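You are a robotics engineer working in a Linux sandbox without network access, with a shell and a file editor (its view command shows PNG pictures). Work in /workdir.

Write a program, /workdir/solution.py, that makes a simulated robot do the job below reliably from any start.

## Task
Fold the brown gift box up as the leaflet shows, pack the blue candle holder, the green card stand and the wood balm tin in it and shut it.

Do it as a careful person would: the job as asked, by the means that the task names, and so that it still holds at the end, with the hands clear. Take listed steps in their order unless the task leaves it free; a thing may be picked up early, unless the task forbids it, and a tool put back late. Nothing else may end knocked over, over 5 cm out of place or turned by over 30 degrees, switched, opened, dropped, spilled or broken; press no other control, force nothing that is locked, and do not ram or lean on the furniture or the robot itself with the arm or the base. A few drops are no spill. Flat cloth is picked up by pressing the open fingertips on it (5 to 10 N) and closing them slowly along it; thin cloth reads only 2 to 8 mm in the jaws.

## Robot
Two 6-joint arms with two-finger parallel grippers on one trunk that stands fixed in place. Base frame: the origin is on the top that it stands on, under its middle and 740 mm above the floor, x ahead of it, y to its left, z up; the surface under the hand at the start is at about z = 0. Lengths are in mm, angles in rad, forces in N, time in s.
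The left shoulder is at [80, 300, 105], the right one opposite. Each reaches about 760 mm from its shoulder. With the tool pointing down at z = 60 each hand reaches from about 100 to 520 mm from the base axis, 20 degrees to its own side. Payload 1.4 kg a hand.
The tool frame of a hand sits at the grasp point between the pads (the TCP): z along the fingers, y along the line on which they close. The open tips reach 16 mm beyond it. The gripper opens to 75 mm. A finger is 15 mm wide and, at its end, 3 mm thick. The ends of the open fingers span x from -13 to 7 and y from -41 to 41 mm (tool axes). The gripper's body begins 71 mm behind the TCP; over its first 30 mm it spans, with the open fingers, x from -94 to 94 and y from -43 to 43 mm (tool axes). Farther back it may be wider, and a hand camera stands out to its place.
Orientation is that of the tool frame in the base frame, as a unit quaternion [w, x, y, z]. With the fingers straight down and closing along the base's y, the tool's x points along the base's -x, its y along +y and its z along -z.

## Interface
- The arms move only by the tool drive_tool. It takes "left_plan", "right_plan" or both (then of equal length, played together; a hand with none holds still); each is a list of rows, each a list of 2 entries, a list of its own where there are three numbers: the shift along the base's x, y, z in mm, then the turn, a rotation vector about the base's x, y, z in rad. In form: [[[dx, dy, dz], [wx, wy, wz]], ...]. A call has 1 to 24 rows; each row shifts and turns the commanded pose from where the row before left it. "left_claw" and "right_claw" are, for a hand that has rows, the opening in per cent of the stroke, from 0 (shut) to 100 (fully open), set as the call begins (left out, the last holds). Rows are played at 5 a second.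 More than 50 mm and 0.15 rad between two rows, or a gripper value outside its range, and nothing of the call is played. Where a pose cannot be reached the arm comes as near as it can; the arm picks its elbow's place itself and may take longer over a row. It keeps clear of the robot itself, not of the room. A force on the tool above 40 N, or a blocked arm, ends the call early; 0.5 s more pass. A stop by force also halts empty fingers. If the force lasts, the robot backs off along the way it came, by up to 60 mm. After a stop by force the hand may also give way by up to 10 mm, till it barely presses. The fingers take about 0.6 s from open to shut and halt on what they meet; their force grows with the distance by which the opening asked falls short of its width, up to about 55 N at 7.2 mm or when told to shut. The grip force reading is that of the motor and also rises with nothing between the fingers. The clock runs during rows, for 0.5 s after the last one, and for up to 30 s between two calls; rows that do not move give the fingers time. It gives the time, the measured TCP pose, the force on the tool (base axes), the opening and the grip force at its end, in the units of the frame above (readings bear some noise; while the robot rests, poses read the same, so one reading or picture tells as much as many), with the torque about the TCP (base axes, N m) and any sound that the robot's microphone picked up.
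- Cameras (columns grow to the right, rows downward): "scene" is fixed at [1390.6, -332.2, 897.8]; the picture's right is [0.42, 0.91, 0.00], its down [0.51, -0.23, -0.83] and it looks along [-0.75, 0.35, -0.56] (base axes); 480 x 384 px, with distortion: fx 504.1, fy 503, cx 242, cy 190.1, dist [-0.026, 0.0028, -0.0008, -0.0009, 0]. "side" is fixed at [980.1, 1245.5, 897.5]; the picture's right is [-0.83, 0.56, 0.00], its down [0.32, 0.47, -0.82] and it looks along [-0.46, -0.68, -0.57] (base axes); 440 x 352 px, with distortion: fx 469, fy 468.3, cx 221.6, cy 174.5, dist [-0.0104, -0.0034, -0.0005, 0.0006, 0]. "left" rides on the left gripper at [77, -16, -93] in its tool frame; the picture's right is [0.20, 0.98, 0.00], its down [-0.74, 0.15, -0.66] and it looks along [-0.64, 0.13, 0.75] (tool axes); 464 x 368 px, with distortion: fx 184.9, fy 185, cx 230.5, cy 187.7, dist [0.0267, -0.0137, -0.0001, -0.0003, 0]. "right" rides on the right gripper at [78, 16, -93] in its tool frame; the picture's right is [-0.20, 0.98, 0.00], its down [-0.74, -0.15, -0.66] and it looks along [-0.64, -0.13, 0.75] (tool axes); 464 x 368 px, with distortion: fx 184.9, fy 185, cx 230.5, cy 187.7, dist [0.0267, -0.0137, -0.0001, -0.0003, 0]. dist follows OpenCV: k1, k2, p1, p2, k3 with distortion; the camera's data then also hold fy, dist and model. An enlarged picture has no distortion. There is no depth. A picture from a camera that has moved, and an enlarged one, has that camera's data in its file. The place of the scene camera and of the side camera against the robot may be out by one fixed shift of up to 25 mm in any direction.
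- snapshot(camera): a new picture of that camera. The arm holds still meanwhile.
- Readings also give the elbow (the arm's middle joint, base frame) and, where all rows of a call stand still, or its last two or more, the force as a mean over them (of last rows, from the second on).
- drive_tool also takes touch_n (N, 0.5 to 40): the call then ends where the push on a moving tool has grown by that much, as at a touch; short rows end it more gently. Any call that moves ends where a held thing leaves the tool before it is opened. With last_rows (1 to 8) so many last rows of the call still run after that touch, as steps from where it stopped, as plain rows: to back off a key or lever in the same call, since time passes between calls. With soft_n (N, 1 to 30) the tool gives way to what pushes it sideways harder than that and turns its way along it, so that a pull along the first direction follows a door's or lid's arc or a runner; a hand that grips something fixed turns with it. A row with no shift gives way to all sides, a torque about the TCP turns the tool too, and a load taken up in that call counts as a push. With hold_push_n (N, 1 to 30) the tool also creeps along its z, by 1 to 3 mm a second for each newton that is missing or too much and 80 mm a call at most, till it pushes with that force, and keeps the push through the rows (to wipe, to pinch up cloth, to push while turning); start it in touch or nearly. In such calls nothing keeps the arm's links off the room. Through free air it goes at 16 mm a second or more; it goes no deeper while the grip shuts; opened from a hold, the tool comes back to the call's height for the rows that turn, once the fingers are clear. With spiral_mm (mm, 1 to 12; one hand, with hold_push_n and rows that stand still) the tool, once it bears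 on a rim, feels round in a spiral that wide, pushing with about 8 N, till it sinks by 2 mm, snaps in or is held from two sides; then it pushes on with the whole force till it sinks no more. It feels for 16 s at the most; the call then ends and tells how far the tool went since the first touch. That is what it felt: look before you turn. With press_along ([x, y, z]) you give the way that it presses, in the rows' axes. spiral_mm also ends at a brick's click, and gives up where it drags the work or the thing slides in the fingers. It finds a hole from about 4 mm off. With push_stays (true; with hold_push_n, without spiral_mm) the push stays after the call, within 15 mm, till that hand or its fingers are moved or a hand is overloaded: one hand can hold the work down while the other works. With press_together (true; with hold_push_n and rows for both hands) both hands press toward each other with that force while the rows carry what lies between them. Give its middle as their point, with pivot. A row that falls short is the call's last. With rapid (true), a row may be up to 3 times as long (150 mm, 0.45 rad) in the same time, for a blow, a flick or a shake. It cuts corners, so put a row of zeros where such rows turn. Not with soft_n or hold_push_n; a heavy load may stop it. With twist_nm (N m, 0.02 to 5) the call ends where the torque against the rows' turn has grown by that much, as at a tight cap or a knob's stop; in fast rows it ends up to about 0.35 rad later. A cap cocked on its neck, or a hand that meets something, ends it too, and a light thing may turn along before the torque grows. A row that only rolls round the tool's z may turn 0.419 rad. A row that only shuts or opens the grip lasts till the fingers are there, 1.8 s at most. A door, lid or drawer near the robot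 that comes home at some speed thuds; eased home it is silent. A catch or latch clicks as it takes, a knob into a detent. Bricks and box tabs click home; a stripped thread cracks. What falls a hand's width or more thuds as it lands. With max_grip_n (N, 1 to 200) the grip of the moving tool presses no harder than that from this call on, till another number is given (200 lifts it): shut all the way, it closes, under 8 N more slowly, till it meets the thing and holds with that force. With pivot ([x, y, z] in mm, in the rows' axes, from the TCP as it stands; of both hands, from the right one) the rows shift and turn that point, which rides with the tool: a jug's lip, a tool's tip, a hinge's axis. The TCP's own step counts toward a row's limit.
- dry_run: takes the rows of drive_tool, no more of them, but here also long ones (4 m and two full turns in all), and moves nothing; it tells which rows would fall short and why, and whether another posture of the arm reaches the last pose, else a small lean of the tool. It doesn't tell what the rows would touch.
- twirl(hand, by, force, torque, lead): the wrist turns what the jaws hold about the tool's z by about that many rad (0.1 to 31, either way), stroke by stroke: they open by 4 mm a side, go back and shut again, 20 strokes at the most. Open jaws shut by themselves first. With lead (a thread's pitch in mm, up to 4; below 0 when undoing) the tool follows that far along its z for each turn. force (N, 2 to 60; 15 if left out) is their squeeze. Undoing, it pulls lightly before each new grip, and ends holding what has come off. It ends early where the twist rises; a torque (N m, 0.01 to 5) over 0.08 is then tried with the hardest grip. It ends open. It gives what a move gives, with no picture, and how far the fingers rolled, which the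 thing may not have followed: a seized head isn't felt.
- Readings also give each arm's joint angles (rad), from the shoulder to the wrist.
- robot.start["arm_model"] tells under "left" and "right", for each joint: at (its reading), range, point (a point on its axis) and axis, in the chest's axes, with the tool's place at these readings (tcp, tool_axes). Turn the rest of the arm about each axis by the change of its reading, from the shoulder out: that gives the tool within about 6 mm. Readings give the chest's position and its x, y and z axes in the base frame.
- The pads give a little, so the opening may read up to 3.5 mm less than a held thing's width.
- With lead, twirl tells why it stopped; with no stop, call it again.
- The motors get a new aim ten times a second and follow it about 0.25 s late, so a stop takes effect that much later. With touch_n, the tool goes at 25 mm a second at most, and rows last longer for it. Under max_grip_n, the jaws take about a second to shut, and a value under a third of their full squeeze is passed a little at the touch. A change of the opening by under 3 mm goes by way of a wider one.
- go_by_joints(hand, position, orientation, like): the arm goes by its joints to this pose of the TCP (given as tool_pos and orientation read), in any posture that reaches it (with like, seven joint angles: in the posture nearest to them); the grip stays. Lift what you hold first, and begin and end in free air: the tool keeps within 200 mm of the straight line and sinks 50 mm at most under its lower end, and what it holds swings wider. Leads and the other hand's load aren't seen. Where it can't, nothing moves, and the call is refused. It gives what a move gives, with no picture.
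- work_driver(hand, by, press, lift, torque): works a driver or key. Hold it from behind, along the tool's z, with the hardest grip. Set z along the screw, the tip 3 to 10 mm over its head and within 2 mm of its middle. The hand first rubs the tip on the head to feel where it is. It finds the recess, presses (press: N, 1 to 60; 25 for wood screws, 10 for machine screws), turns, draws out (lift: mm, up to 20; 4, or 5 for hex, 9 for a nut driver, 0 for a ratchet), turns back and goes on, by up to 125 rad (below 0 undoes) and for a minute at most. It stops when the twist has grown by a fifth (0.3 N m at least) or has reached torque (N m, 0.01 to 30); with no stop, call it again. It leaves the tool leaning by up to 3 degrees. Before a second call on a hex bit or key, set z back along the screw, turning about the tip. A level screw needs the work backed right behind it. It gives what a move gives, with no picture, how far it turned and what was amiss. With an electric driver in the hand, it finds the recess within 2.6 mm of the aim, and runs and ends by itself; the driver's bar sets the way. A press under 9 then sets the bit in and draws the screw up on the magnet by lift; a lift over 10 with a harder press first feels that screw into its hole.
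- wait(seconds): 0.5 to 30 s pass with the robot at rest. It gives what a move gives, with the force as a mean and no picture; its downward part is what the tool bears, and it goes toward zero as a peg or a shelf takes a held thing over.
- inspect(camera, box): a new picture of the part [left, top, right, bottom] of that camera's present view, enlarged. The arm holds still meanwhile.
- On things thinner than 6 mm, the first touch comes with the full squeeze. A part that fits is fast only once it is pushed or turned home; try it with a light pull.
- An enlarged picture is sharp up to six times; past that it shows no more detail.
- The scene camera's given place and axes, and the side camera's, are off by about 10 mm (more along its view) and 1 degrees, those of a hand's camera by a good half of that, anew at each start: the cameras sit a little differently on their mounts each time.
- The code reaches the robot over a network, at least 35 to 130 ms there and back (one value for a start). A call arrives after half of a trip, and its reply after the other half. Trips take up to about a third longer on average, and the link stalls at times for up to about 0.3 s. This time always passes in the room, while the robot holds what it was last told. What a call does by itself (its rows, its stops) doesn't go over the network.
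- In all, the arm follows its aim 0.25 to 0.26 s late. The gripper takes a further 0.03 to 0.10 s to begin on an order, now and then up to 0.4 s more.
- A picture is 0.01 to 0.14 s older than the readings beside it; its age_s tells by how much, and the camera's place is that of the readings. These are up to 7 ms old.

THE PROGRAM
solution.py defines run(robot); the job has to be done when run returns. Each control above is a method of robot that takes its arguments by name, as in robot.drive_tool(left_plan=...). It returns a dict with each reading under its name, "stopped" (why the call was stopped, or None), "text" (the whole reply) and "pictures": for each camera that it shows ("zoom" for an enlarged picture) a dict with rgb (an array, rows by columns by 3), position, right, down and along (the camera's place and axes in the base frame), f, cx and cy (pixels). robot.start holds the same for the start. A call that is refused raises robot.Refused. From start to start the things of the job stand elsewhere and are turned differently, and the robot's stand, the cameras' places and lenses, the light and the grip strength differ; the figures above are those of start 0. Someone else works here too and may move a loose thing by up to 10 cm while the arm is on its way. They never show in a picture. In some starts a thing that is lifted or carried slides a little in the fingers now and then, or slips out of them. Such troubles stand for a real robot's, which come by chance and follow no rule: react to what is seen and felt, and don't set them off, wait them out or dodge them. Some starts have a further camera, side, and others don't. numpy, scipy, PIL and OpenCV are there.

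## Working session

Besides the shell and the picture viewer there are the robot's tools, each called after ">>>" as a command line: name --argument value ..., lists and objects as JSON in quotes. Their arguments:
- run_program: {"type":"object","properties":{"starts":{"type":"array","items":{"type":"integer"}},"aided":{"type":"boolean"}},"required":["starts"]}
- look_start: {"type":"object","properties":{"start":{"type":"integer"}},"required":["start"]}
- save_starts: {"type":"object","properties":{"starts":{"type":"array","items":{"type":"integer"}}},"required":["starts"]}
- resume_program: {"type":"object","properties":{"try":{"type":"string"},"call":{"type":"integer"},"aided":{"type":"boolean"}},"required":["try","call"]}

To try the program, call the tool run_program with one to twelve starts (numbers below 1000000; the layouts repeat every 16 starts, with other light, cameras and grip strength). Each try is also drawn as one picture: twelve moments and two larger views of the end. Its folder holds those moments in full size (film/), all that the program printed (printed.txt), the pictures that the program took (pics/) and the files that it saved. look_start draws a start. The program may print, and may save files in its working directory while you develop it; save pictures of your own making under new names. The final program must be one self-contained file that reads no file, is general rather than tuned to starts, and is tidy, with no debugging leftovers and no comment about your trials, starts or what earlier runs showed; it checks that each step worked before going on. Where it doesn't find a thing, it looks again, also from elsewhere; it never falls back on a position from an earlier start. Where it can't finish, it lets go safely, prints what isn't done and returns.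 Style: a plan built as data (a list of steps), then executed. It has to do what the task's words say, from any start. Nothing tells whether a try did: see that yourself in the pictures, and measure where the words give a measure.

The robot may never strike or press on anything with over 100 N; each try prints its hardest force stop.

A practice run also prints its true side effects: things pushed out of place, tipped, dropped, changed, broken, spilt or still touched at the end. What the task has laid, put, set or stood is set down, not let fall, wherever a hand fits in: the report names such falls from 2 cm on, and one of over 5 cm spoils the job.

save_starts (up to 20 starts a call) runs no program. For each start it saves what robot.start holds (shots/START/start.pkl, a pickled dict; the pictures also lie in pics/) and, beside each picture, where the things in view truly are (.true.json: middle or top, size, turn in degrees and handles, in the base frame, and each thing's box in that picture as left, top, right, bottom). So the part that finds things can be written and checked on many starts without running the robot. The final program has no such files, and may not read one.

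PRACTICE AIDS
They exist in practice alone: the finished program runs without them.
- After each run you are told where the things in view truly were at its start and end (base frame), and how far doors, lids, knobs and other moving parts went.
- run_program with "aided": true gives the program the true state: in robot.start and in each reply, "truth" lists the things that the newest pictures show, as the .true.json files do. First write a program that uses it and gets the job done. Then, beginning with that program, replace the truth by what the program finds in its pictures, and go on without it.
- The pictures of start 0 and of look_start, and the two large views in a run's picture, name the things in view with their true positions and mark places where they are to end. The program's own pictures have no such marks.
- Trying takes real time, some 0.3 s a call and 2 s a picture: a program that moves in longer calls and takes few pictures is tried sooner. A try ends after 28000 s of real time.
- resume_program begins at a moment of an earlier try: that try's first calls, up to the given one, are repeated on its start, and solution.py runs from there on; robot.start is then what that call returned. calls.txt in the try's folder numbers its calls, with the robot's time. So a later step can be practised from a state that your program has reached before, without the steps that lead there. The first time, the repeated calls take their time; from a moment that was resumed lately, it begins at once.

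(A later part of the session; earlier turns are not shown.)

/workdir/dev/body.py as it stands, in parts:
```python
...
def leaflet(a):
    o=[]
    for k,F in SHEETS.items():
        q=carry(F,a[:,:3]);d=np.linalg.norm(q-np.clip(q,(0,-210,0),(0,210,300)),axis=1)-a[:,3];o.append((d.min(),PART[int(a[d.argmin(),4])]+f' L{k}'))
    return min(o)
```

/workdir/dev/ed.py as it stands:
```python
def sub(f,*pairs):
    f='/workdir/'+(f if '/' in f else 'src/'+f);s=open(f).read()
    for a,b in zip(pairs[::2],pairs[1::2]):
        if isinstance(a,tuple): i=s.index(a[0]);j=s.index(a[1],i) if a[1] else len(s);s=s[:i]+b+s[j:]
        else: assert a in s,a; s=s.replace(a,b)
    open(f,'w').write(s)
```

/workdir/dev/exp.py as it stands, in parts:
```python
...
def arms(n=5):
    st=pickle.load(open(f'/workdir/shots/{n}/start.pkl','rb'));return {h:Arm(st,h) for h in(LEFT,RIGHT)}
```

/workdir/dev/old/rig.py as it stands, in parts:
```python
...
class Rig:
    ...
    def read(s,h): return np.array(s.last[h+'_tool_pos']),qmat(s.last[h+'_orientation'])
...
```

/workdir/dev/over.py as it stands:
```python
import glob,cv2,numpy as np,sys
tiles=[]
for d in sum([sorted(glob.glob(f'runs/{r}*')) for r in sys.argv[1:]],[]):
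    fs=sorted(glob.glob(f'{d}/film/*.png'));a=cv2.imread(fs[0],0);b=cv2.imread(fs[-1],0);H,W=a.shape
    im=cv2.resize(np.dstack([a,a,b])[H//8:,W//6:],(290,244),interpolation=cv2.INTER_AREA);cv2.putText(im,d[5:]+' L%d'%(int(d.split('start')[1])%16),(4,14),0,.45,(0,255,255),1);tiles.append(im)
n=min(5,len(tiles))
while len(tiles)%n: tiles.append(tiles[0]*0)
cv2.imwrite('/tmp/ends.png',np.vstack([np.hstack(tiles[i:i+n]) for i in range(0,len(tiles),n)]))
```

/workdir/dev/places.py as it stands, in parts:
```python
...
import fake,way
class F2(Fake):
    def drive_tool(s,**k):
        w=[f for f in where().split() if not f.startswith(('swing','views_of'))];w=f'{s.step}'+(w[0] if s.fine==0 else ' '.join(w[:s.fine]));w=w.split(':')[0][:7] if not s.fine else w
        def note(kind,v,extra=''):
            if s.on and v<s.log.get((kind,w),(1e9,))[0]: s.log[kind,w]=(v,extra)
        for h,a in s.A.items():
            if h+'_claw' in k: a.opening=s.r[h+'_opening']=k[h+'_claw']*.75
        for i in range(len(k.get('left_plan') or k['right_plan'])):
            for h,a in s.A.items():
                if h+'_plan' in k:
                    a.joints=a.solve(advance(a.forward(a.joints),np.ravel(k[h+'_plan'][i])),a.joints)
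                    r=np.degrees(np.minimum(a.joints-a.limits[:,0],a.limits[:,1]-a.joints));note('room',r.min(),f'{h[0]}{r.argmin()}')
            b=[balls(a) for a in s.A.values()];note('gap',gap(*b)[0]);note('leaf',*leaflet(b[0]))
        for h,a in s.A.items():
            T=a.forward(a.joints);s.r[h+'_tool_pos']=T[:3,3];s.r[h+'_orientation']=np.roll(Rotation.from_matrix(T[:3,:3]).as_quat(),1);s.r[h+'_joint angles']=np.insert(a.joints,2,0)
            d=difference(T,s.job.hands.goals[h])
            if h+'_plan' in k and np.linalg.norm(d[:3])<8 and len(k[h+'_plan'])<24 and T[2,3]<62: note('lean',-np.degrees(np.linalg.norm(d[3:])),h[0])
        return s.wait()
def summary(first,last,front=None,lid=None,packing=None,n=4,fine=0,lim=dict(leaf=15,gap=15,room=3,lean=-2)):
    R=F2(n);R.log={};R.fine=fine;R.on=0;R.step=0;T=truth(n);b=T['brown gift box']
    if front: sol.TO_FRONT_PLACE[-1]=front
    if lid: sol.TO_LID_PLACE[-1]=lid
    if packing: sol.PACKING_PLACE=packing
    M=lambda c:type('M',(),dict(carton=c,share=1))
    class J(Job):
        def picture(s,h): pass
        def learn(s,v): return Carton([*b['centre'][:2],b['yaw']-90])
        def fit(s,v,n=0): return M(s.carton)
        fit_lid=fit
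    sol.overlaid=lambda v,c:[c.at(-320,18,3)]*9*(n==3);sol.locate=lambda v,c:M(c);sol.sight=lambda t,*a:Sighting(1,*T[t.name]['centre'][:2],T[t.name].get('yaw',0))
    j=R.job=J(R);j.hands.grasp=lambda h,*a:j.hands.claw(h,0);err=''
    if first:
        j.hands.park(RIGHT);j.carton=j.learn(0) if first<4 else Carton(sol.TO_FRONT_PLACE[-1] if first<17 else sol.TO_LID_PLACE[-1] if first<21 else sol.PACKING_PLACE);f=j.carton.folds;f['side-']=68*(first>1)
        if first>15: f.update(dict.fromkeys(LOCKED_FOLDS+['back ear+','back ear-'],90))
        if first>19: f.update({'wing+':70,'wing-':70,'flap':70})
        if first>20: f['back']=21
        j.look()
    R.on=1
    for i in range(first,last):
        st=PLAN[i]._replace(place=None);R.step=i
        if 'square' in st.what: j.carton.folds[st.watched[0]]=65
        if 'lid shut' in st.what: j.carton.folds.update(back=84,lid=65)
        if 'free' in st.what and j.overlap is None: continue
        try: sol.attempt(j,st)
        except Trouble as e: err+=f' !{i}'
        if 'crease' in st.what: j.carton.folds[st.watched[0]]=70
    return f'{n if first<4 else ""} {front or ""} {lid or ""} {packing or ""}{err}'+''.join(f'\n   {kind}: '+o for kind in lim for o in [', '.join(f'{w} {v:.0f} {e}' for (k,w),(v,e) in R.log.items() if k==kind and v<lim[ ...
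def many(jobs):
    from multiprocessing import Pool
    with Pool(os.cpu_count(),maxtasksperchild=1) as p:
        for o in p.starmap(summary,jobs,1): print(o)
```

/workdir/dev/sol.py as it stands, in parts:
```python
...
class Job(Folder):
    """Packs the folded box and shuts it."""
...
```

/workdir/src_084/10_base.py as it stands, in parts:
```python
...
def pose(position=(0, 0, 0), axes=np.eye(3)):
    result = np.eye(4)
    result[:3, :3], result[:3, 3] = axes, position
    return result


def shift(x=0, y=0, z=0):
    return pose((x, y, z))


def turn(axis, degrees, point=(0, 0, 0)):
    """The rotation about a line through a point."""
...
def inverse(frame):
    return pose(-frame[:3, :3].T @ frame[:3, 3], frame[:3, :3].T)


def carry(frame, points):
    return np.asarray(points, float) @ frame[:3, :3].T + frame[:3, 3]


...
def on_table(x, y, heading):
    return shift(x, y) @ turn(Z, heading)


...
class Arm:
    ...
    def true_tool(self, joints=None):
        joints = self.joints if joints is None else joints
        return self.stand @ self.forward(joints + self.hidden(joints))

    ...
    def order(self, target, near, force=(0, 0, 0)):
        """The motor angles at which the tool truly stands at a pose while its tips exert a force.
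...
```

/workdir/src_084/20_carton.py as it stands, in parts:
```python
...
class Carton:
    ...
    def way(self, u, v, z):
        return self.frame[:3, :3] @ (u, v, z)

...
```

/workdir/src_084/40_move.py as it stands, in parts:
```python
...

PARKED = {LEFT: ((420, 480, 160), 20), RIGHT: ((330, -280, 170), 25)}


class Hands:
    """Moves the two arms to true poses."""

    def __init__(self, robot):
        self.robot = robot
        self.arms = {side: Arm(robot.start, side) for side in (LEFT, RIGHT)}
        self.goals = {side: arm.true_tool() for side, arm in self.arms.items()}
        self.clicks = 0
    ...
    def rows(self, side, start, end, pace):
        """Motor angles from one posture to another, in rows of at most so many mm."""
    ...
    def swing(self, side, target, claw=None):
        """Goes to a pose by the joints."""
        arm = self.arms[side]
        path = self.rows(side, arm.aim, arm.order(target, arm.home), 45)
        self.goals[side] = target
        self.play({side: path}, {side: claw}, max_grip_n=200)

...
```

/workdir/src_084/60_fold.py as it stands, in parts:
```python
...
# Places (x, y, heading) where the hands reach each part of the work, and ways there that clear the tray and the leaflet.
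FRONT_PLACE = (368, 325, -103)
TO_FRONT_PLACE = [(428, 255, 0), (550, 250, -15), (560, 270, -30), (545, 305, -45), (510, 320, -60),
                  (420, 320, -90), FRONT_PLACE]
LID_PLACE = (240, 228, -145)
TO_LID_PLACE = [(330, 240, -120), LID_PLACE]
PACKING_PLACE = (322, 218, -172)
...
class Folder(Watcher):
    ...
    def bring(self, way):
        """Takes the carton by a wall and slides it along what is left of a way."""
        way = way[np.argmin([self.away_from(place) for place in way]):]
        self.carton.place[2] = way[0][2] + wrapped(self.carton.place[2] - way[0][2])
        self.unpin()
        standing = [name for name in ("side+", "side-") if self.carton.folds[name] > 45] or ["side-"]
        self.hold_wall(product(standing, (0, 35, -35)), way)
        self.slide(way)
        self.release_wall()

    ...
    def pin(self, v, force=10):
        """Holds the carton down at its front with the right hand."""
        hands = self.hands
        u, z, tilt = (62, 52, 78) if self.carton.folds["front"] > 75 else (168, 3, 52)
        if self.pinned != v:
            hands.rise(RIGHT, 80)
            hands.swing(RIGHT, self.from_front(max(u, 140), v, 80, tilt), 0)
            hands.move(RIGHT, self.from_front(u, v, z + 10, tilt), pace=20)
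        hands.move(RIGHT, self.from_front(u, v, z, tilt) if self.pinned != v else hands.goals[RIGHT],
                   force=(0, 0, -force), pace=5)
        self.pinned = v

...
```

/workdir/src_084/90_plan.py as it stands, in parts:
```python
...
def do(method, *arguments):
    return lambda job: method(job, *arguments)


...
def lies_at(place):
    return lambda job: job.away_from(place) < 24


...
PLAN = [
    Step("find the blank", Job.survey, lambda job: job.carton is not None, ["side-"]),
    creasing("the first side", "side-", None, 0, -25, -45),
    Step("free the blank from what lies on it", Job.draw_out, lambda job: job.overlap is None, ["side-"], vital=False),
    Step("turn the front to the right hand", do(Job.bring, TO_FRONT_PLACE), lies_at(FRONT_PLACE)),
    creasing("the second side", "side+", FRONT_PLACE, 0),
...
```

```bash
cd /workdir && python3 - <<'EOF'
import sys; sys.path.insert(0,'dev')
from ed import sub
sub('src/40_move.py','''        """Goes to a pose by the joints."""
        arm = self.arms[side]
        path = self.rows(side, arm.aim, arm.order(target, arm.home), 45)
''','''        """Goes to a pose by the joints, with a detour where the hand's camera would brush the leaflet."""
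        arm = self.arms[side]
        path = self.rows(side, arm.aim, arm.order(target, arm.home), 45)
        gaps = [off_leaflet(arm.true_tool(joints)) for joints in path]
        if min(gaps) < min(45, gaps[0], gaps[-1]):
            nearest = path[np.argmin(gaps)]
            via = arm.order(pose((60 - min(gaps)) * LEAFLET[:3, 0]) @ arm.true_tool(nearest), nearest)
            path = self.rows(side, arm.aim, via, 45) + self.rows(side, via, path[-1], 45)
''','''RIGHT: ((330, -280, 170), 25)}
''','''RIGHT: ((330, -280, 170), 25)}
LEAFLET = shift(320, 400) @ turn(Y, -28)  # corner of the room kept for the leaflet's stand; x leads off its face
CAMERA_BACK = (100, -20, -118)


def off_leaflet(tool):
    """How far the back of the hand's camera is from the room kept for the leaflet."""
    out, along, _ = carry(inverse(LEAFLET) @ tool, CAMERA_BACK)
    return out if along > 0 else np.hypot(max(out, 0), along)
''')
sub('src/60_fold.py','''FRONT_PLACE = (368, 325, -103)
TO_FRONT_PLACE = [(428, 255, 0), (550, 250, -15), (560, 270, -30), (545, 305, -45), (510, 320, -60),
                  (420, 320, -90), FRONT_PLACE]
LID_PLACE = (240, 228, -145)
TO_LID_PLACE = [(330, 240, -120), LID_PLACE]''','''FRONT_PLACE = (398, 298, -107)
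TO_FRONT_PLACE = [(428, 245, 2), (555, 228, -5), (575, 203, -20), (592, 200, -35), (602, 215, -50), (590, 258, -62),
                  (545, 302, -75), (475, 312, -90), FRONT_PLACE]
LID_PLACE = (258, 220, -148)
TO_LID_PLACE = [(350, 235, -122), LID_PLACE]''')
sub('dev/places.py',"note('leaf',*leaflet(b[0]))","note('leaf',*leaflet(b[0]));note('item',*items(np.vstack(b))) if s.step<21 else 0","class F2(","""def items(a):
    o=[]
    for k,l in LAY.items():
        q=carry(inverse(on_table(*l['tray'])),a[:,:3])
        for h in((75,135,12),(48,20,25),(25,110,25)): d=np.linalg.norm(q-np.clip(q,np.negative(h),h),axis=1)-a[:,3];o.append((d.min(),PART[int(a[d.argmin(),4])]+f' L{k}'))
    return min(o)
class F2(""","lim=dict(leaf=15,gap=15,room=3,lean=-2)","lim=dict(leaf=12,gap=-9,room=3,lean=-2,item=14)")
EOF
python3 dev/build.py; time python3 -c "
import sys; sys.path.insert(0,'dev')
from places import *
many([(4,16,p,None,None,4,1) for p in [(385,308,-105),(398,298,-107),(420,290,-106),(415,314,-105)]]+[(16,26,None,None,None,4,2),(3,4,None,None,None,4,2)])
way.along([FRONT_PLACE]+TO_LID_PLACE+[PACKING_PLACE],way.P2,2)"
```

```text
turn the front to the right hand: the left hand does not reach there
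 (385, 308, -105)  
   leaf: 9turn_ear:1184 10 finger L9, 9turn_ear:1187 3 stalk L9, 9turn_ear:1188 3 stalk L9, 9turn_ear:1189 5 stalk L9, 15sweep_ear:1212 2 stalk L11, 15sweep_ear:1213 4 stalk L11
   item: 5look:938 9 body L1, 5press_side:1155 9 body L1, 5press_side:1156 9 body L1, 5press_side:1157 9 body L1, 5press_side:1158 9 body L1, 5press_side:1162 9 body L1, 5press_side:1166 9 body L1, 6look:938 9 body L1, 6press_side:1155 9 body L1, 6press_side:1156 9 body L1, 6press_side:1157 9 body L1, 6press_side:1158 9 body L1, 6press_side:1162 9 body L1, 6press_side:1166 9 body L1, 7look:938 9 body L1, 7turn_ear:1182 9 body L1, 7turn_ear:1183 9 body L1, 7turn_ear:1184 9 body L1, 7turn_ear:1185 9 body L1, 7turn_ear:1186 9 body L1, 7turn_ear:1187 9 body L1, 7turn_ear:1188 9 body L1, 7turn_ear:1189 9 body L1, 7turn_ear:1190 9 body L1, 8look:938 9 body L1, 8turn_ear:1182 9 body L1, 8turn_ear:1183 9 body L1, 8turn_ear:1184 9 body L1, 8turn_ear:1185 9 body L1, 8turn_ear:1186 9 body L1, 8turn_ear:1187 9 body L1, 8turn_ear:1188 9 body L1, 8turn_ear:1189 9 body L1, 8turn_ear:1190 9 body L1, 9look:938 9 body L1, 9turn_ear:1182 9 body L1, 9turn_ear:1183 9 body L1, 9turn_ear:1184 9 body L1, 9turn_ear:1185 9 body L1, 9turn_ear:1186 9 body L1, 9turn_ear:1187 9 body L1, 9turn_ear:1188 9 body L1, 9turn_ear:1189 9 body L1, 9turn_ear:1190 9 body L1, 10look:938 7 body L3, 10turn_ear:1182 7 body L3, 10turn_ear:1183 7 body L3, 10turn_ear:1184 7 body L3, 10turn_ear:1185 7 body L3, 10turn_ear:1186 7 body L3, 10turn_ear:1187 7 body L3, 10turn_ear:1188 7 body L3, 10turn_ear:1189 7 body L3, 10turn_ear:1190 7 body L3, 11look:938 7 body L3, 11right_side:1056 7 body L3, 11right_side:1057 7 body L3, 12look:938 7 body L3
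 (398, 298, -107)  
   item: 5look:938 8 body L1, 5press_side:1155 8 body L1, 5press_side:1156 8 body L1, 5press_side:1157 8 body L1, 5press_side:1158 8 body L1, 5press_side:1162 8 body L1, 5press_side:1166 8 body L1, 6look:938 8 body L1, 6press_side:1155 8 body L1, 6press_side:1156 8 body L1, 6press_side:1157 8 body L1, 6press_side:1158 8 body L1, 6press_side:1162 8 body L1, 6press_side:1166 8 body L1, 7look:938 8 body L1, 7turn_ear:1182 8 body L1, 7turn_ear:1183 8 body L1, 7turn_ear:1184 8 body L1, 7turn_ear:1185 8 body L1, 7turn_ear:1186 8 body L1, 7turn_ear:1187 8 body L1, 7turn_ear:1188 8 body L1, 7turn_ear:1189 8 body L1, 7turn_ear:1190 8 body L1, 8look:938 8 body L1, 8turn_ear:1182 8 body L1, 8turn_ear:1183 8 body L1, 8turn_ear:1184 8 body L1, 8turn_ear:1185 8 body L1, 8turn_ear:1186 8 body L1, 8turn_ear:1187 8 body L1, 8turn_ear:1188 8 body L1, 8turn_ear:1189 8 body L1, 8turn_ear:1190 8 body L1, 9look:938 8 body L1, 9turn_ear:1182 8 body L1, 9turn_ear:1183 8 body L1, 9turn_ear:1184 8 body L1, 9turn_ear:1185 8 body L1, 9turn_ear:1186 8 body L1, 9turn_ear:1187 8 body L1, 9turn_ear:1188 8 body L1, 9turn_ear:1189 8 body L1, 9turn_ear:1190 8 body L1, 10look:938 7 body L12, 10turn_ear:1182 7 body L12, 10turn_ear:1183 7 body L12, 10turn_ear:1184 7 body L12, 10turn_ear:1185 7 body L12, 10turn_ear:1186 7 body L12, 10turn_ear:1187 7 body L12, 10turn_ear:1188 7 body L12, 10turn_ear:1189 7 body L12, 10turn_ear:1190 7 body L12, 11look:938 7 body L12, 11right_side:1056 7 body L12, 11right_side:1057 7 body L12, 12look:938 7 body L12
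 (420, 290, -106)  
   lean: 14sweep_ear:1211 -6 l
   item: 5look:938 7 body L1, 5press_side:1155 7 body L1, 5press_side:1156 7 body L1, 5press_side:1157 7 body L1, 5press_side:1158 7 body L1, 5press_side:1162 7 body L1, 5press_side:1166 7 body L1, 6look:938 7 body L1, 6press_side:1155 7 body L1, 6press_side:1156 7 body L1, 6press_side:1157 7 body L1, 6press_side:1158 7 body L1, 6press_side:1162 7 body L1, 6press_side:1166 7 body L1, 7look:938 7 body L1, 7turn_ear:1182 7 body L1, 7turn_ear:1183 7 body L1, 7turn_ear:1184 7 body L1, 7turn_ear:1185 7 body L1, 7turn_ear:1186 7 body L1, 7turn_ear:1187 7 body L1, 7turn_ear:1188 7 body L1, 7turn_ear:1189 7 body L1, 7turn_ear:1190 7 body L1, 8look:938 7 body L1, 8turn_ear:1182 7 body L1, 8turn_ear:1183 7 body L1, 8turn_ear:1184 7 body L1, 8turn_ear:1185 7 body L1, 8turn_ear:1186 7 body L1, 8turn_ear:1187 7 body L1, 8turn_ear:1188 7 body L1, 8turn_ear:1189 7 body L1, 8turn_ear:1190 7 body L1, 9look:938 7 body L1, 9turn_ear:1182 7 body L1, 9turn_ear:1183 7 body L1, 9turn_ear:1184 7 body L1, 9turn_ear:1185 7 body L1, 9turn_ear:1186 7 body L1, 9turn_ear:1187 7 body L1, 9turn_ear:1188 7 body L1, 9turn_ear:1189 7 body L1, 9turn_ear:1190 7 body L1, 10look:938 7 body L0, 10turn_ear:1182 7 body L0, 10turn_ear:1183 7 body L0, 10turn_ear:1184 7 body L0, 10turn_ear:1185 7 body L0, 10turn_ear:1186 7 body L0, 10turn_ear:1187 7 body L0, 10turn_ear:1188 7 body L0, 10turn_ear:1189 7 body L0, 10turn_ear:1190 7 body L0, 11look:938 7 body L0, 11right_side:1056 7 body L0, 11right_side:1057 7 body L0, 12look:938 7 body L0
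 (415, 314, -105)  
   leaf: 9turn_ear:1185 8 upper L11, 9turn_ear:1186 8 upper L11, 9turn_ear:1187 6 upper L11, 15sweep_ear:1209 8 upper L11, 15sweep_ear:1210 8 upper L11, 15sweep_ear:1211 6 upper L11, 15sweep_ear:1212 8 upper L11
   lean: 14sweep_ear:1211 -4 l
   item: 10look:938 7 body L9, 10turn_ear:1182 7 body L9, 10turn_ear:1183 7 body L9, 10turn_ear:1184 7 body L9, 10turn_ear:1185 7 body L9, 10turn_ear:1186 7 body L9, 10turn_ear:1187 7 body L9, 10turn_ear:1188 7 body L9, 10turn_ear:1189 7 body L9, 10turn_ear:1190 7 body L9, 11look:938 7 body L9, 11right_side:1056 7 body L9, 11right_side:1057 7 body L9, 12look:938 7 body L9
   
   leaf: 18look:938 9 stalk L9, 20raise_back:1312 hold_wing:1301 2 upper L11, 20raise_back:1312 hold_wing:1302 2 upper L11, 20raise_back:1312 hold_wing:1303 3 upper L11, 20raise_back:1312 hold_wing:1306 5 upper L11, 24shut:1528 hold_lid:1438 -0 wrist L11, 24shut:1529 2 wrist L11, 24shut:1537 tuck:1525 8 body L11, 24shut:1538 -15 body L9
   lean: 20raise_back:1312 hold_wing:1306 -6 l
4   
[ 374.  266. -114.] (24, 9) (88, 1) 162
[ 350.  235. -122.] (23, 9) (51, 1) 143
[ 304.  228. -135.] (23, 9) (38, 1) 92
[ 258.  220. -148.] (32, 9) (31, 1) 46
[ 290.  219. -160.] (83, 7) (37, 1) 77
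[ 322.  218. -172.] (95, 1) (48, 1) 121
real	0m32.645s
user	0m58.555s
sys	0m2.935s
```

```bash
cd /workdir && for f in runs/085*/trace.txt runs/077*/trace.txt; do grep -E "bring" $f | grep -v "^#" | awk '$2<400' | awk -F'|' '{split($2,a," "); p=a[1]","a[2]","a[3]; if($1~/slide/) s=p; e=p} END{printf "%s>%s  ", s,e}'; done; echo; grep -E "bring" runs/077_start154/trace.txt | awk '$2<400' | sed -E 's/bring:[0-9]+//' | cut -c1-100
```

```text
368,322,-102>368,322,-102  357,322,-102>357,321,-102  367,319,-104>367,319,-104  373,325,-102>373,324,-102  381,315,-104>381,315,-104  376,311,-104>376,311,-105  369,319,-103>368,319,-103  380,322,-103>381,322,-103  370,322,-103>370,322,-103  382,317,-103>382,317,-103  387,322,-103>387,322,-103  379,321,-103>379,321,-103  376,325,-103>376,325,-103  379,324,-102>379,324,-102  365,325,-102>365,325,-102  366,321,-103>366,321,-103  359,327,-102>356,327,-103  365,319,-103>365,319,-103  359,324,-102>358,323,-102  375,323,-102>370,325,-103  
145 209  hold_wall:1013 L -3 1 -0 F -2 2 -1 o44 | 350 274 6 
146 210  hold_wall:1014 L -2 0 2 F 1 0 2 o44 | 350 274 6 
147 212  hold_wall:1015 L -3 -3 3 F 1 -3 9 o2 | 349 269 6 s-=91
148 214  hold_wall:1016 L -3 -3 3 F 1 -2 9 o2 | 349 269 6 
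149 214  hold_wall:1017 L -3 -3 2 F 2 -2 4 o2 | 349 269 6 
150 220  slide:1032 L 150 -130 3 F 4 -4 7 o2 | 548 297 -44 t1 
151 224  slide:1032 L 7 -1 2 F 3 -1 3 o2 | 387 322 -103 s-=88
152 224  release_wall:1020 L -1 6 3 F -1 2 8 o2 | 387 322 -103 
153 226  release_wall:1021 L -1 7 3 F 0 -0 0 o34 | 387 322 -103 s-=68
154 227  release_wall:1022 L 0 -2 -1 F 0 0 -0 o34 | 387 322 -103 
# 24 bring the lid down, wi n829 t1304 c7 | 314 225 -175 back=90 flap=90 lid=90 w+=103 w-=88 ERR -1 
```

```bash
cd /workdir && python3 - <<'EOF'
import sys; sys.path.insert(0,'dev')
from ed import sub
sub('src/60_fold.py','''FRONT_PLACE = (398, 298, -107)
TO_FRONT_PLACE = [(428, 245, 2), (555, 228, -5), (575, 203, -20), (592, 200, -35), (602, 215, -50), (590, 258, -62),
                  (545, 302, -75), (475, 312, -90), FRONT_PLACE]
''','''TURNING_WAY = [(428, 245, 2), (555, 228, -5), (577, 203, -20), (592, 200, -35), (602, 215, -50), (590, 258, -62),
               (545, 302, -75), (465, 310, -90)]
FRONT_PLACE = (398, 298, -107)
''','product(standing, (0, 35, -35))','product(standing, (0, 35, -35, -58))','(168, 3, 52)','(168, 3, 48)')
sub('src/90_plan.py','do(Job.bring, TO_FRONT_PLACE), lies_at(FRONT_PLACE)','do(Job.bring, TURNING_WAY), lies_at(TURNING_WAY[-1])')
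s=open('dev/places.py').read().replace('sol.TO_FRONT_PLACE[-1]','sol.FRONT_PLACE').replace('PLAN[i]._replace(place=None)','PLAN[i]._replace(place=None) if first>3 else PLAN[i]');open('dev/places.py','w').write(s)
sub('dev/body.py',"+f' L{k}'))","+f' L{k}'+(str(a[d.argmin(),:3].round().astype(int)) if d.min()<5 else '')))")
EOF
python3 dev/build.py; time python3 -c "
import sys; sys.path.insert(0,'dev')
from places import *
many([(0,16),(4,16,(420,310,-106)),(20,26,None,None,None,4,2),(20,26,None,None,(335,212,-174),4,2)])"; sed -n 1438p dev/sol.py
```

```text
4   
   leaf: 0survey 4 body L9[257 414 156]
   item: 10look 13 body L12, 10turn_ 13 body L12, 11look 13 body L12, 11right 13 body L12, 12look 13 body L12
 (420, 310, -106)  
   leaf: 9turn_e 6 upper L11, 15sweep 7 upper L11
   lean: 7turn_e -2 l, 14sweep -5 l
   item: 10look 14 body L9, 10turn_ 14 body L9, 11look 14 body L9, 11right 14 body L9, 12look 14 body L9
   
   leaf: 20raise_back:1312 hold_wing:1301 2 upper L11[148 350 270], 20raise_back:1312 hold_wing:1302 2 upper L11[150 350 269], 20raise_back:1312 hold_wing:1303 3 upper L11[156 350 266], 20raise_back:1312 hold_wing:1306 5 upper L11, 24shut:1528 hold_lid:1438 0 wrist L11[205 382 230], 24shut:1529 3 wrist L11[207 381 233], 24shut:1537 tuck:1525 9 body L11, 24shut:1538 -13 body L9[246 431 144]
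   lean: 20raise_back:1312 hold_wing:1306 -6 l
   (335, 212, -174)
   leaf: 20raise_back:1312 hold_wing:1301 2 upper L11[148 350 270], 20raise_back:1312 hold_wing:1302 2 upper L11[150 350 269], 20raise_back:1312 hold_wing:1303 3 upper L11[156 350 266], 20raise_back:1312 hold_wing:1306 6 upper L11, 24shut:1538 4 body L9[267 427 143]
   lean: 20raise_back:1312 hold_wing:1306 -6 l
        hands.move(LEFT, pose(self.carton.way(0, -28, 10)) @ hands.goals[LEFT], claw=0)
real	0m22.501s
user	0m36.814s
sys	0m2.047s
```

```bash
cd /workdir && ls && wc -l src/*.py
```

```text
an1.py
an2.py
an3.py
cal
dev
e
f
fit005.pkl
o
pics
rect.py
runs
shots
show_truth.py
sol_066.py
sol_067.py
sol_068.py
sol_069.py
sol_074.py
sol_075.py
sol_077.py
sol_084.py
solution.py
src
src_077
src_084
src_old_ctx6
src_old_ctx8
start0
t
  224 src/10_base.py
  123 src/20_carton.py
   24 src/30_see.py
  212 src/32_match.py
   37 src/34_measure.py
   66 src/36_things.py
  153 src/40_move.py
  110 src/50_look.py
  376 src/60_fold.py
  252 src/70_pack.py
  114 src/90_plan.py
 1691 total
```

```bash
cd /workdir && cat src/90_plan.py && cat src/40_move.py
```

```text
# ---------------------------------------------------------------- the plan

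# A step is tried until its check holds. After each try the carton is looked at, the watched panels above all.
# After a failed try the plan goes back by so many steps; a step that is not vital may stay short of its check.
Step = namedtuple("Step", "what action check watched place tries back vital", defaults=((), None, 3, 0, True))


def do(method, *arguments):
    return lambda job: method(job, *arguments)


def folded(name, least):
    return lambda job: job.carton.folds[name] >= least


def lies_at(place):
    return lambda job: job.away_from(place) < 24


def creasing(what, name, place, *alongs):
    return Step(f"crease {what}", do(Job.crease, name, alongs), folded(name, 50), [name], place, tries=12)


def bending(what, method, name, least):
    return Step(what, do(method, name), folded(name, least), [name], FRONT_PLACE, tries=2, vital=False)


def packing(thing):
    return Step(f"pack the {thing.name}", do(Job.pack, thing), lambda job: thing in job.packed, tries=5)


def is_rolled(job):
    return job.carton.folds["front"] > 80 and job.carton.folds["top"] + job.carton.folds["inner"] > 160


def is_locked(job):
    return job.hands.clicks >= 2


def is_shut(job):
    return job.flush and all(job.carton.folds[name] > (85 if name in LONG_FOLDS else 40) for name in COVER)


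PLAN = [
    Step("find the blank", Job.survey, lambda job: job.carton is not None, ["side-"]),
    creasing("the first side", "side-", None, 0, -25, -45),
    Step("free the blank from what lies on it", Job.draw_out, lambda job: job.overlap is None, ["side-"], vital=False),
    Step("turn the front to the right hand", do(Job.bring, TURNING_WAY), lies_at(TURNING_WAY[-1])),
    creasing("the second side", "side+", FRONT_PLACE, 0),
    bending("stand the first side up", Job.press_side, "side-", 82),
    bending("stand the second side up", Job.press_side, "side+", 82),
    bending("turn the second back ear in", Job.turn_ear, "back ear+", 70),
    bending("turn the second front ear in", Job.turn_ear, "front ear+", 70),
    bending("turn the first back ear in", Job.turn_ear, "back ear-", 70),
    bending("turn the first front ear in", Job.turn_ear, "front ear-", 70),
    bending("right the first side", Job.right_side, "side-", 80),
    Step("roll the front wall over the ears", Job.roll_front, is_rolled, ["front", "inner"], FRONT_PLACE, back=5),
    Step("press the tabs into the slots", Job.lock_front, is_locked, ["inner"], FRONT_PLACE, back=1),
    bending("square the second back ear", Job.sweep_ear, "back ear+", 84),
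    bending("square the first back ear", Job.sweep_ear, "back ear-", 84),
    Step("turn the lid to the left hand", do(Job.bring, TO_LID_PLACE), lies_at(LID_PLACE), ["wing+"]),
    creasing("the first wing", "wing+", LID_PLACE, -14),
    creasing("the second wing", "wing-", LID_PLACE, 14),
    creasing("the flap", "flap", LID_PLACE, 0),
    Step("raise the back wall", Job.raise_back, folded("back", 8), ["back"]),
    packing(HOLDER),
    packing(STAND),
    packing(TIN),
    Step("bring the lid down, wings and flap inside", Job.shut, folded("lid", 45), COVER, tries=4),
    Step("press the lid shut", Job.tuck_flap, is_shut, COVER, back=1),
]


def attempt(job, step):
    doubt = False
    try:
        if step.place and not lies_at(step.place)(job):
            job.bring([step.place])
            job.look(*step.watched)
        if job.carton and not set(step.watched) <= set(job.watched):
            job.look(*step.watched)
        step.action(job)
    except Trouble as trouble:
        print(f"{step.what}: {trouble}")
        job.let_go()
        doubt = True
    if job.carton:
        job.look(*step.watched, doubt=doubt)


def execute(job, plan, index=0):
    """Works through a plan and takes the hands clear; returns the steps that are left undone."""
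    tries = [0] * len(plan)
    try:
        while index < len(plan):
            step = plan[index]
            if step.check(job) or tries[index] == step.tries and not step.vital:
                index += 1
            elif tries[index] == step.tries:
                break
            else:
                tries[index] += 1
                attempt(job, step)
                if not step.check(job):
                    index -= step.back
    except Trouble as trouble:
        print(f"Giving up: {trouble}")
    job.let_go()
    return plan[index:]


def run(robot):
    undone = execute(Job(robot), PLAN)
    print("Not done: " + "; ".join(step.what for step in undone) if undone else "The box is packed and shut.")
# ---------------------------------------------------------------- moving

PARKED = {LEFT: ((420, 480, 160), 20), RIGHT: ((330, -280, 170), 25)}
LEAFLET = shift(320, 400) @ turn(Y, -28)  # corner of the room kept for the leaflet's stand; x leads off its face
CAMERA_BACK = (100, -20, -118)


def off_leaflet(tool):
    """How far the back of the hand's camera is from the room kept for the leaflet."""
    out, along, _ = carry(inverse(LEAFLET) @ tool, CAMERA_BACK)
    return out if along > 0 else np.hypot(max(out, 0), along)


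class Hands:
    """Moves the two arms to true poses."""

    def __init__(self, robot):
        self.robot = robot
        self.arms = {side: Arm(robot.start, side) for side in (LEFT, RIGHT)}
        self.goals = {side: arm.true_tool() for side, arm in self.arms.items()}
        self.clicks = 0

    def call(self, control, **arguments):
        try:
            reply = getattr(self.robot, control)(**arguments)
        except self.robot.Refused as refusal:
            raise Trouble(f"the robot refused a move: {refusal}") from refusal
        for arm in self.arms.values():
            arm.take(reply)
        self.clicks += "".join(re.findall("heard:.*", reply["text"])).count("click")
        return reply

    def wait(self, seconds=0.5):
        self.call("wait", seconds=seconds)

    def drive(self, paths, claws, options):
        plans = {side + "_claw": min(100.0, 100 * opening / OPEN)
                 for side, opening in claws.items() if opening is not None}
        for side, path in paths.items():
            tools = [self.arms[side].forward(joints) for joints in [self.arms[side].aim] + path]
            plans[side + "_plan"] = [difference(a, b).reshape(2, 3).tolist() for a, b in zip(tools, tools[1:])]
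        reply = self.call("drive_tool", **plans, **options)
        for side, path in paths.items():
            self.arms[side].aim = path[-1]
        return reply

    def play(self, paths, claws=None, carrying=False, **options):
        """Plays lists of motor angles, a row each. Card that leaves a hand that is not carrying it is no trouble."""
        count = max(map(len, paths.values()))
        paths = {side: path + path[-1:] * (count - len(path)) for side, path in paths.items()}
        for first in range(0, count, 24):
            reply = self.drive({side: path[first:first + 24] for side, path in paths.items()}, claws or {}, options)
            stop = reply["stopped"] or "".join(re.findall(".*out of reach", reply["text"]))
            if not stop:
                continue
            played = first + max([int(row) - 1 for row in re.findall(r"row (\d+)", stop)] + [0])
            rests = {side: paths.get(side, [])[played:] or [arm.aim] for side, arm in self.arms.items()}
            for side in self.arms if reply["stopped"] else paths:
                self.arms[side].aim = self.arms[side].joints
            if carrying or "held thing" not in stop:
                self.goals = {side: arm.true_tool() for side, arm in self.arms.items()}
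                raise Trouble(stop)
            self.play({side: self.rows(side, self.arms[side].aim, rest[0], 40) + rest[1:]
                       for side, rest in rests.items()}, claws, **options)
            return

    def rows(self, side, start, end, pace):
        """Motor angles from one posture to another, in rows of at most so many mm."""
        arm, count = self.arms[side], 1
        while True:
            path = [start + (end - start) * i / count for i in range(count + 1)]
            tools = [arm.forward(joints) for joints in path]
            steps = np.array([difference(a, b) for a, b in zip(tools, tools[1:])]).reshape(-1, 2, 3)
            excess = (np.linalg.norm(steps, axis=2) / [pace, 0.145]).max()
            if excess <= 1:
                return path[1:]
            count = int(count * excess) + 1

    def route(self, side, targets, force=(0, 0, 0), pace=35):
        """Rows along straight lines through poses, each alone or paired with the force to exert there."""
        arm, path, last = self.arms[side], [self.arms[side].aim], self.goals[side]
        for target in targets:
            target, push = target if isinstance(target, tuple) else (target, force)
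            step = difference(last, target)
            count = int(max(np.linalg.norm(step[:3]) / (0.9 * pace), np.linalg.norm(step[3:]) / 0.13)) + 1
            for i in range(1, count + 1):
                path += self.rows(side, path[-1], arm.order(advance(last, step * i / count), path[-1], push), pace)
            last = target
        self.goals[side] = last
        return path[1:]

    def move(self, side, *targets, claw=None, force=(0, 0, 0), pace=35, **options):
        self.play({side: self.route(side, targets, force, pace)}, {side: claw}, **options)

    def swing(self, side, target, claw=None):
        """Goes to a pose by the joints, with a detour where the hand's camera would brush the leaflet."""
        arm = self.arms[side]
        path = self.rows(side, arm.aim, arm.order(target, arm.home), 45)
        gaps = [off_leaflet(arm.true_tool(joints)) for joints in path]
        if min(gaps) < min(45, gaps[0], gaps[-1]):
            nearest = path[np.argmin(gaps)]
            via = arm.order(pose((60 - min(gaps)) * LEAFLET[:3, 0]) @ arm.true_tool(nearest), nearest)
            path = self.rows(side, arm.aim, via, 45) + self.rows(side, via, path[-1], 45)
        self.goals[side] = target
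        self.play({side: path}, {side: claw}, max_grip_n=200)

    def claw(self, side, opening, force=200):
        self.play({side: [self.arms[side].aim] * (2 if opening else 5)}, {side: opening}, max_grip_n=force)

    def grasp(self, side, what, least, most, force=200):
        """Shuts the jaws and checks by their opening that they hold the thing."""
        self.claw(side, 0, force)
        if not least <= self.arms[side].opening <= most:
            raise Trouble(f"the {side} hand missed the {what}")

    def lag(self, side):
        """How far something holds the fingertips above their goal."""
        return (carry(self.arms[side].true_tool(), TIP * Z) - carry(self.goals[side], TIP * Z))[2]

    def settle(self, side):
        """Nudges the joints of a free hand over the last bit, on which their friction has stopped them."""
        arm = self.arms[side]
        self.play({side: [arm.aim + np.clip(arm.aim - arm.joints, -0.025, 0.025)] * 3 + [arm.aim]})

    def park(self, side):
        parked = self.arms[side].held(*PARKED[side])
        if np.abs(self.goals[side] - parked).max() > 1:
            self.rise(side, 110)
            self.swing(side, parked, OPEN)
            self.align(side)

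    def rise(self, side, height):
        if self.goals[side][2, 3] < height - 1:
            self.move(side, shift(z=height - self.goals[side][2, 3]) @ self.goals[side])

    def let_go(self, side):
        """Frees a hand from whatever it touches, as far as it can."""
        arm = self.arms[side]
        with suppress(Trouble):
            self.move(side, shift(z=6) @ arm.true_tool())
            self.move(side, shift(z=6) @ self.goals[side], claw=(arm.opening + 22) * (arm.opening > 1), max_grip_n=200)
            self.move(side, self.goals[side] @ shift(z=-50), pace=15)
        with suppress(Trouble):
            self.rise(side, 110)

    def align(self, side):
        """Rows are relative and their sum drifts near the joints' ends; this sets the aim anew, in free air."""
        arm = self.arms[side]
        tool = arm.forward(arm.aim)
        self.call("go_by_joints", hand=side, position=tool[:3, 3].tolist(), like=np.insert(arm.aim, 2, 0).tolist(),
                  orientation=np.roll(Rotation.from_matrix(tool[:3, :3]).as_quat(), 1).tolist())
```

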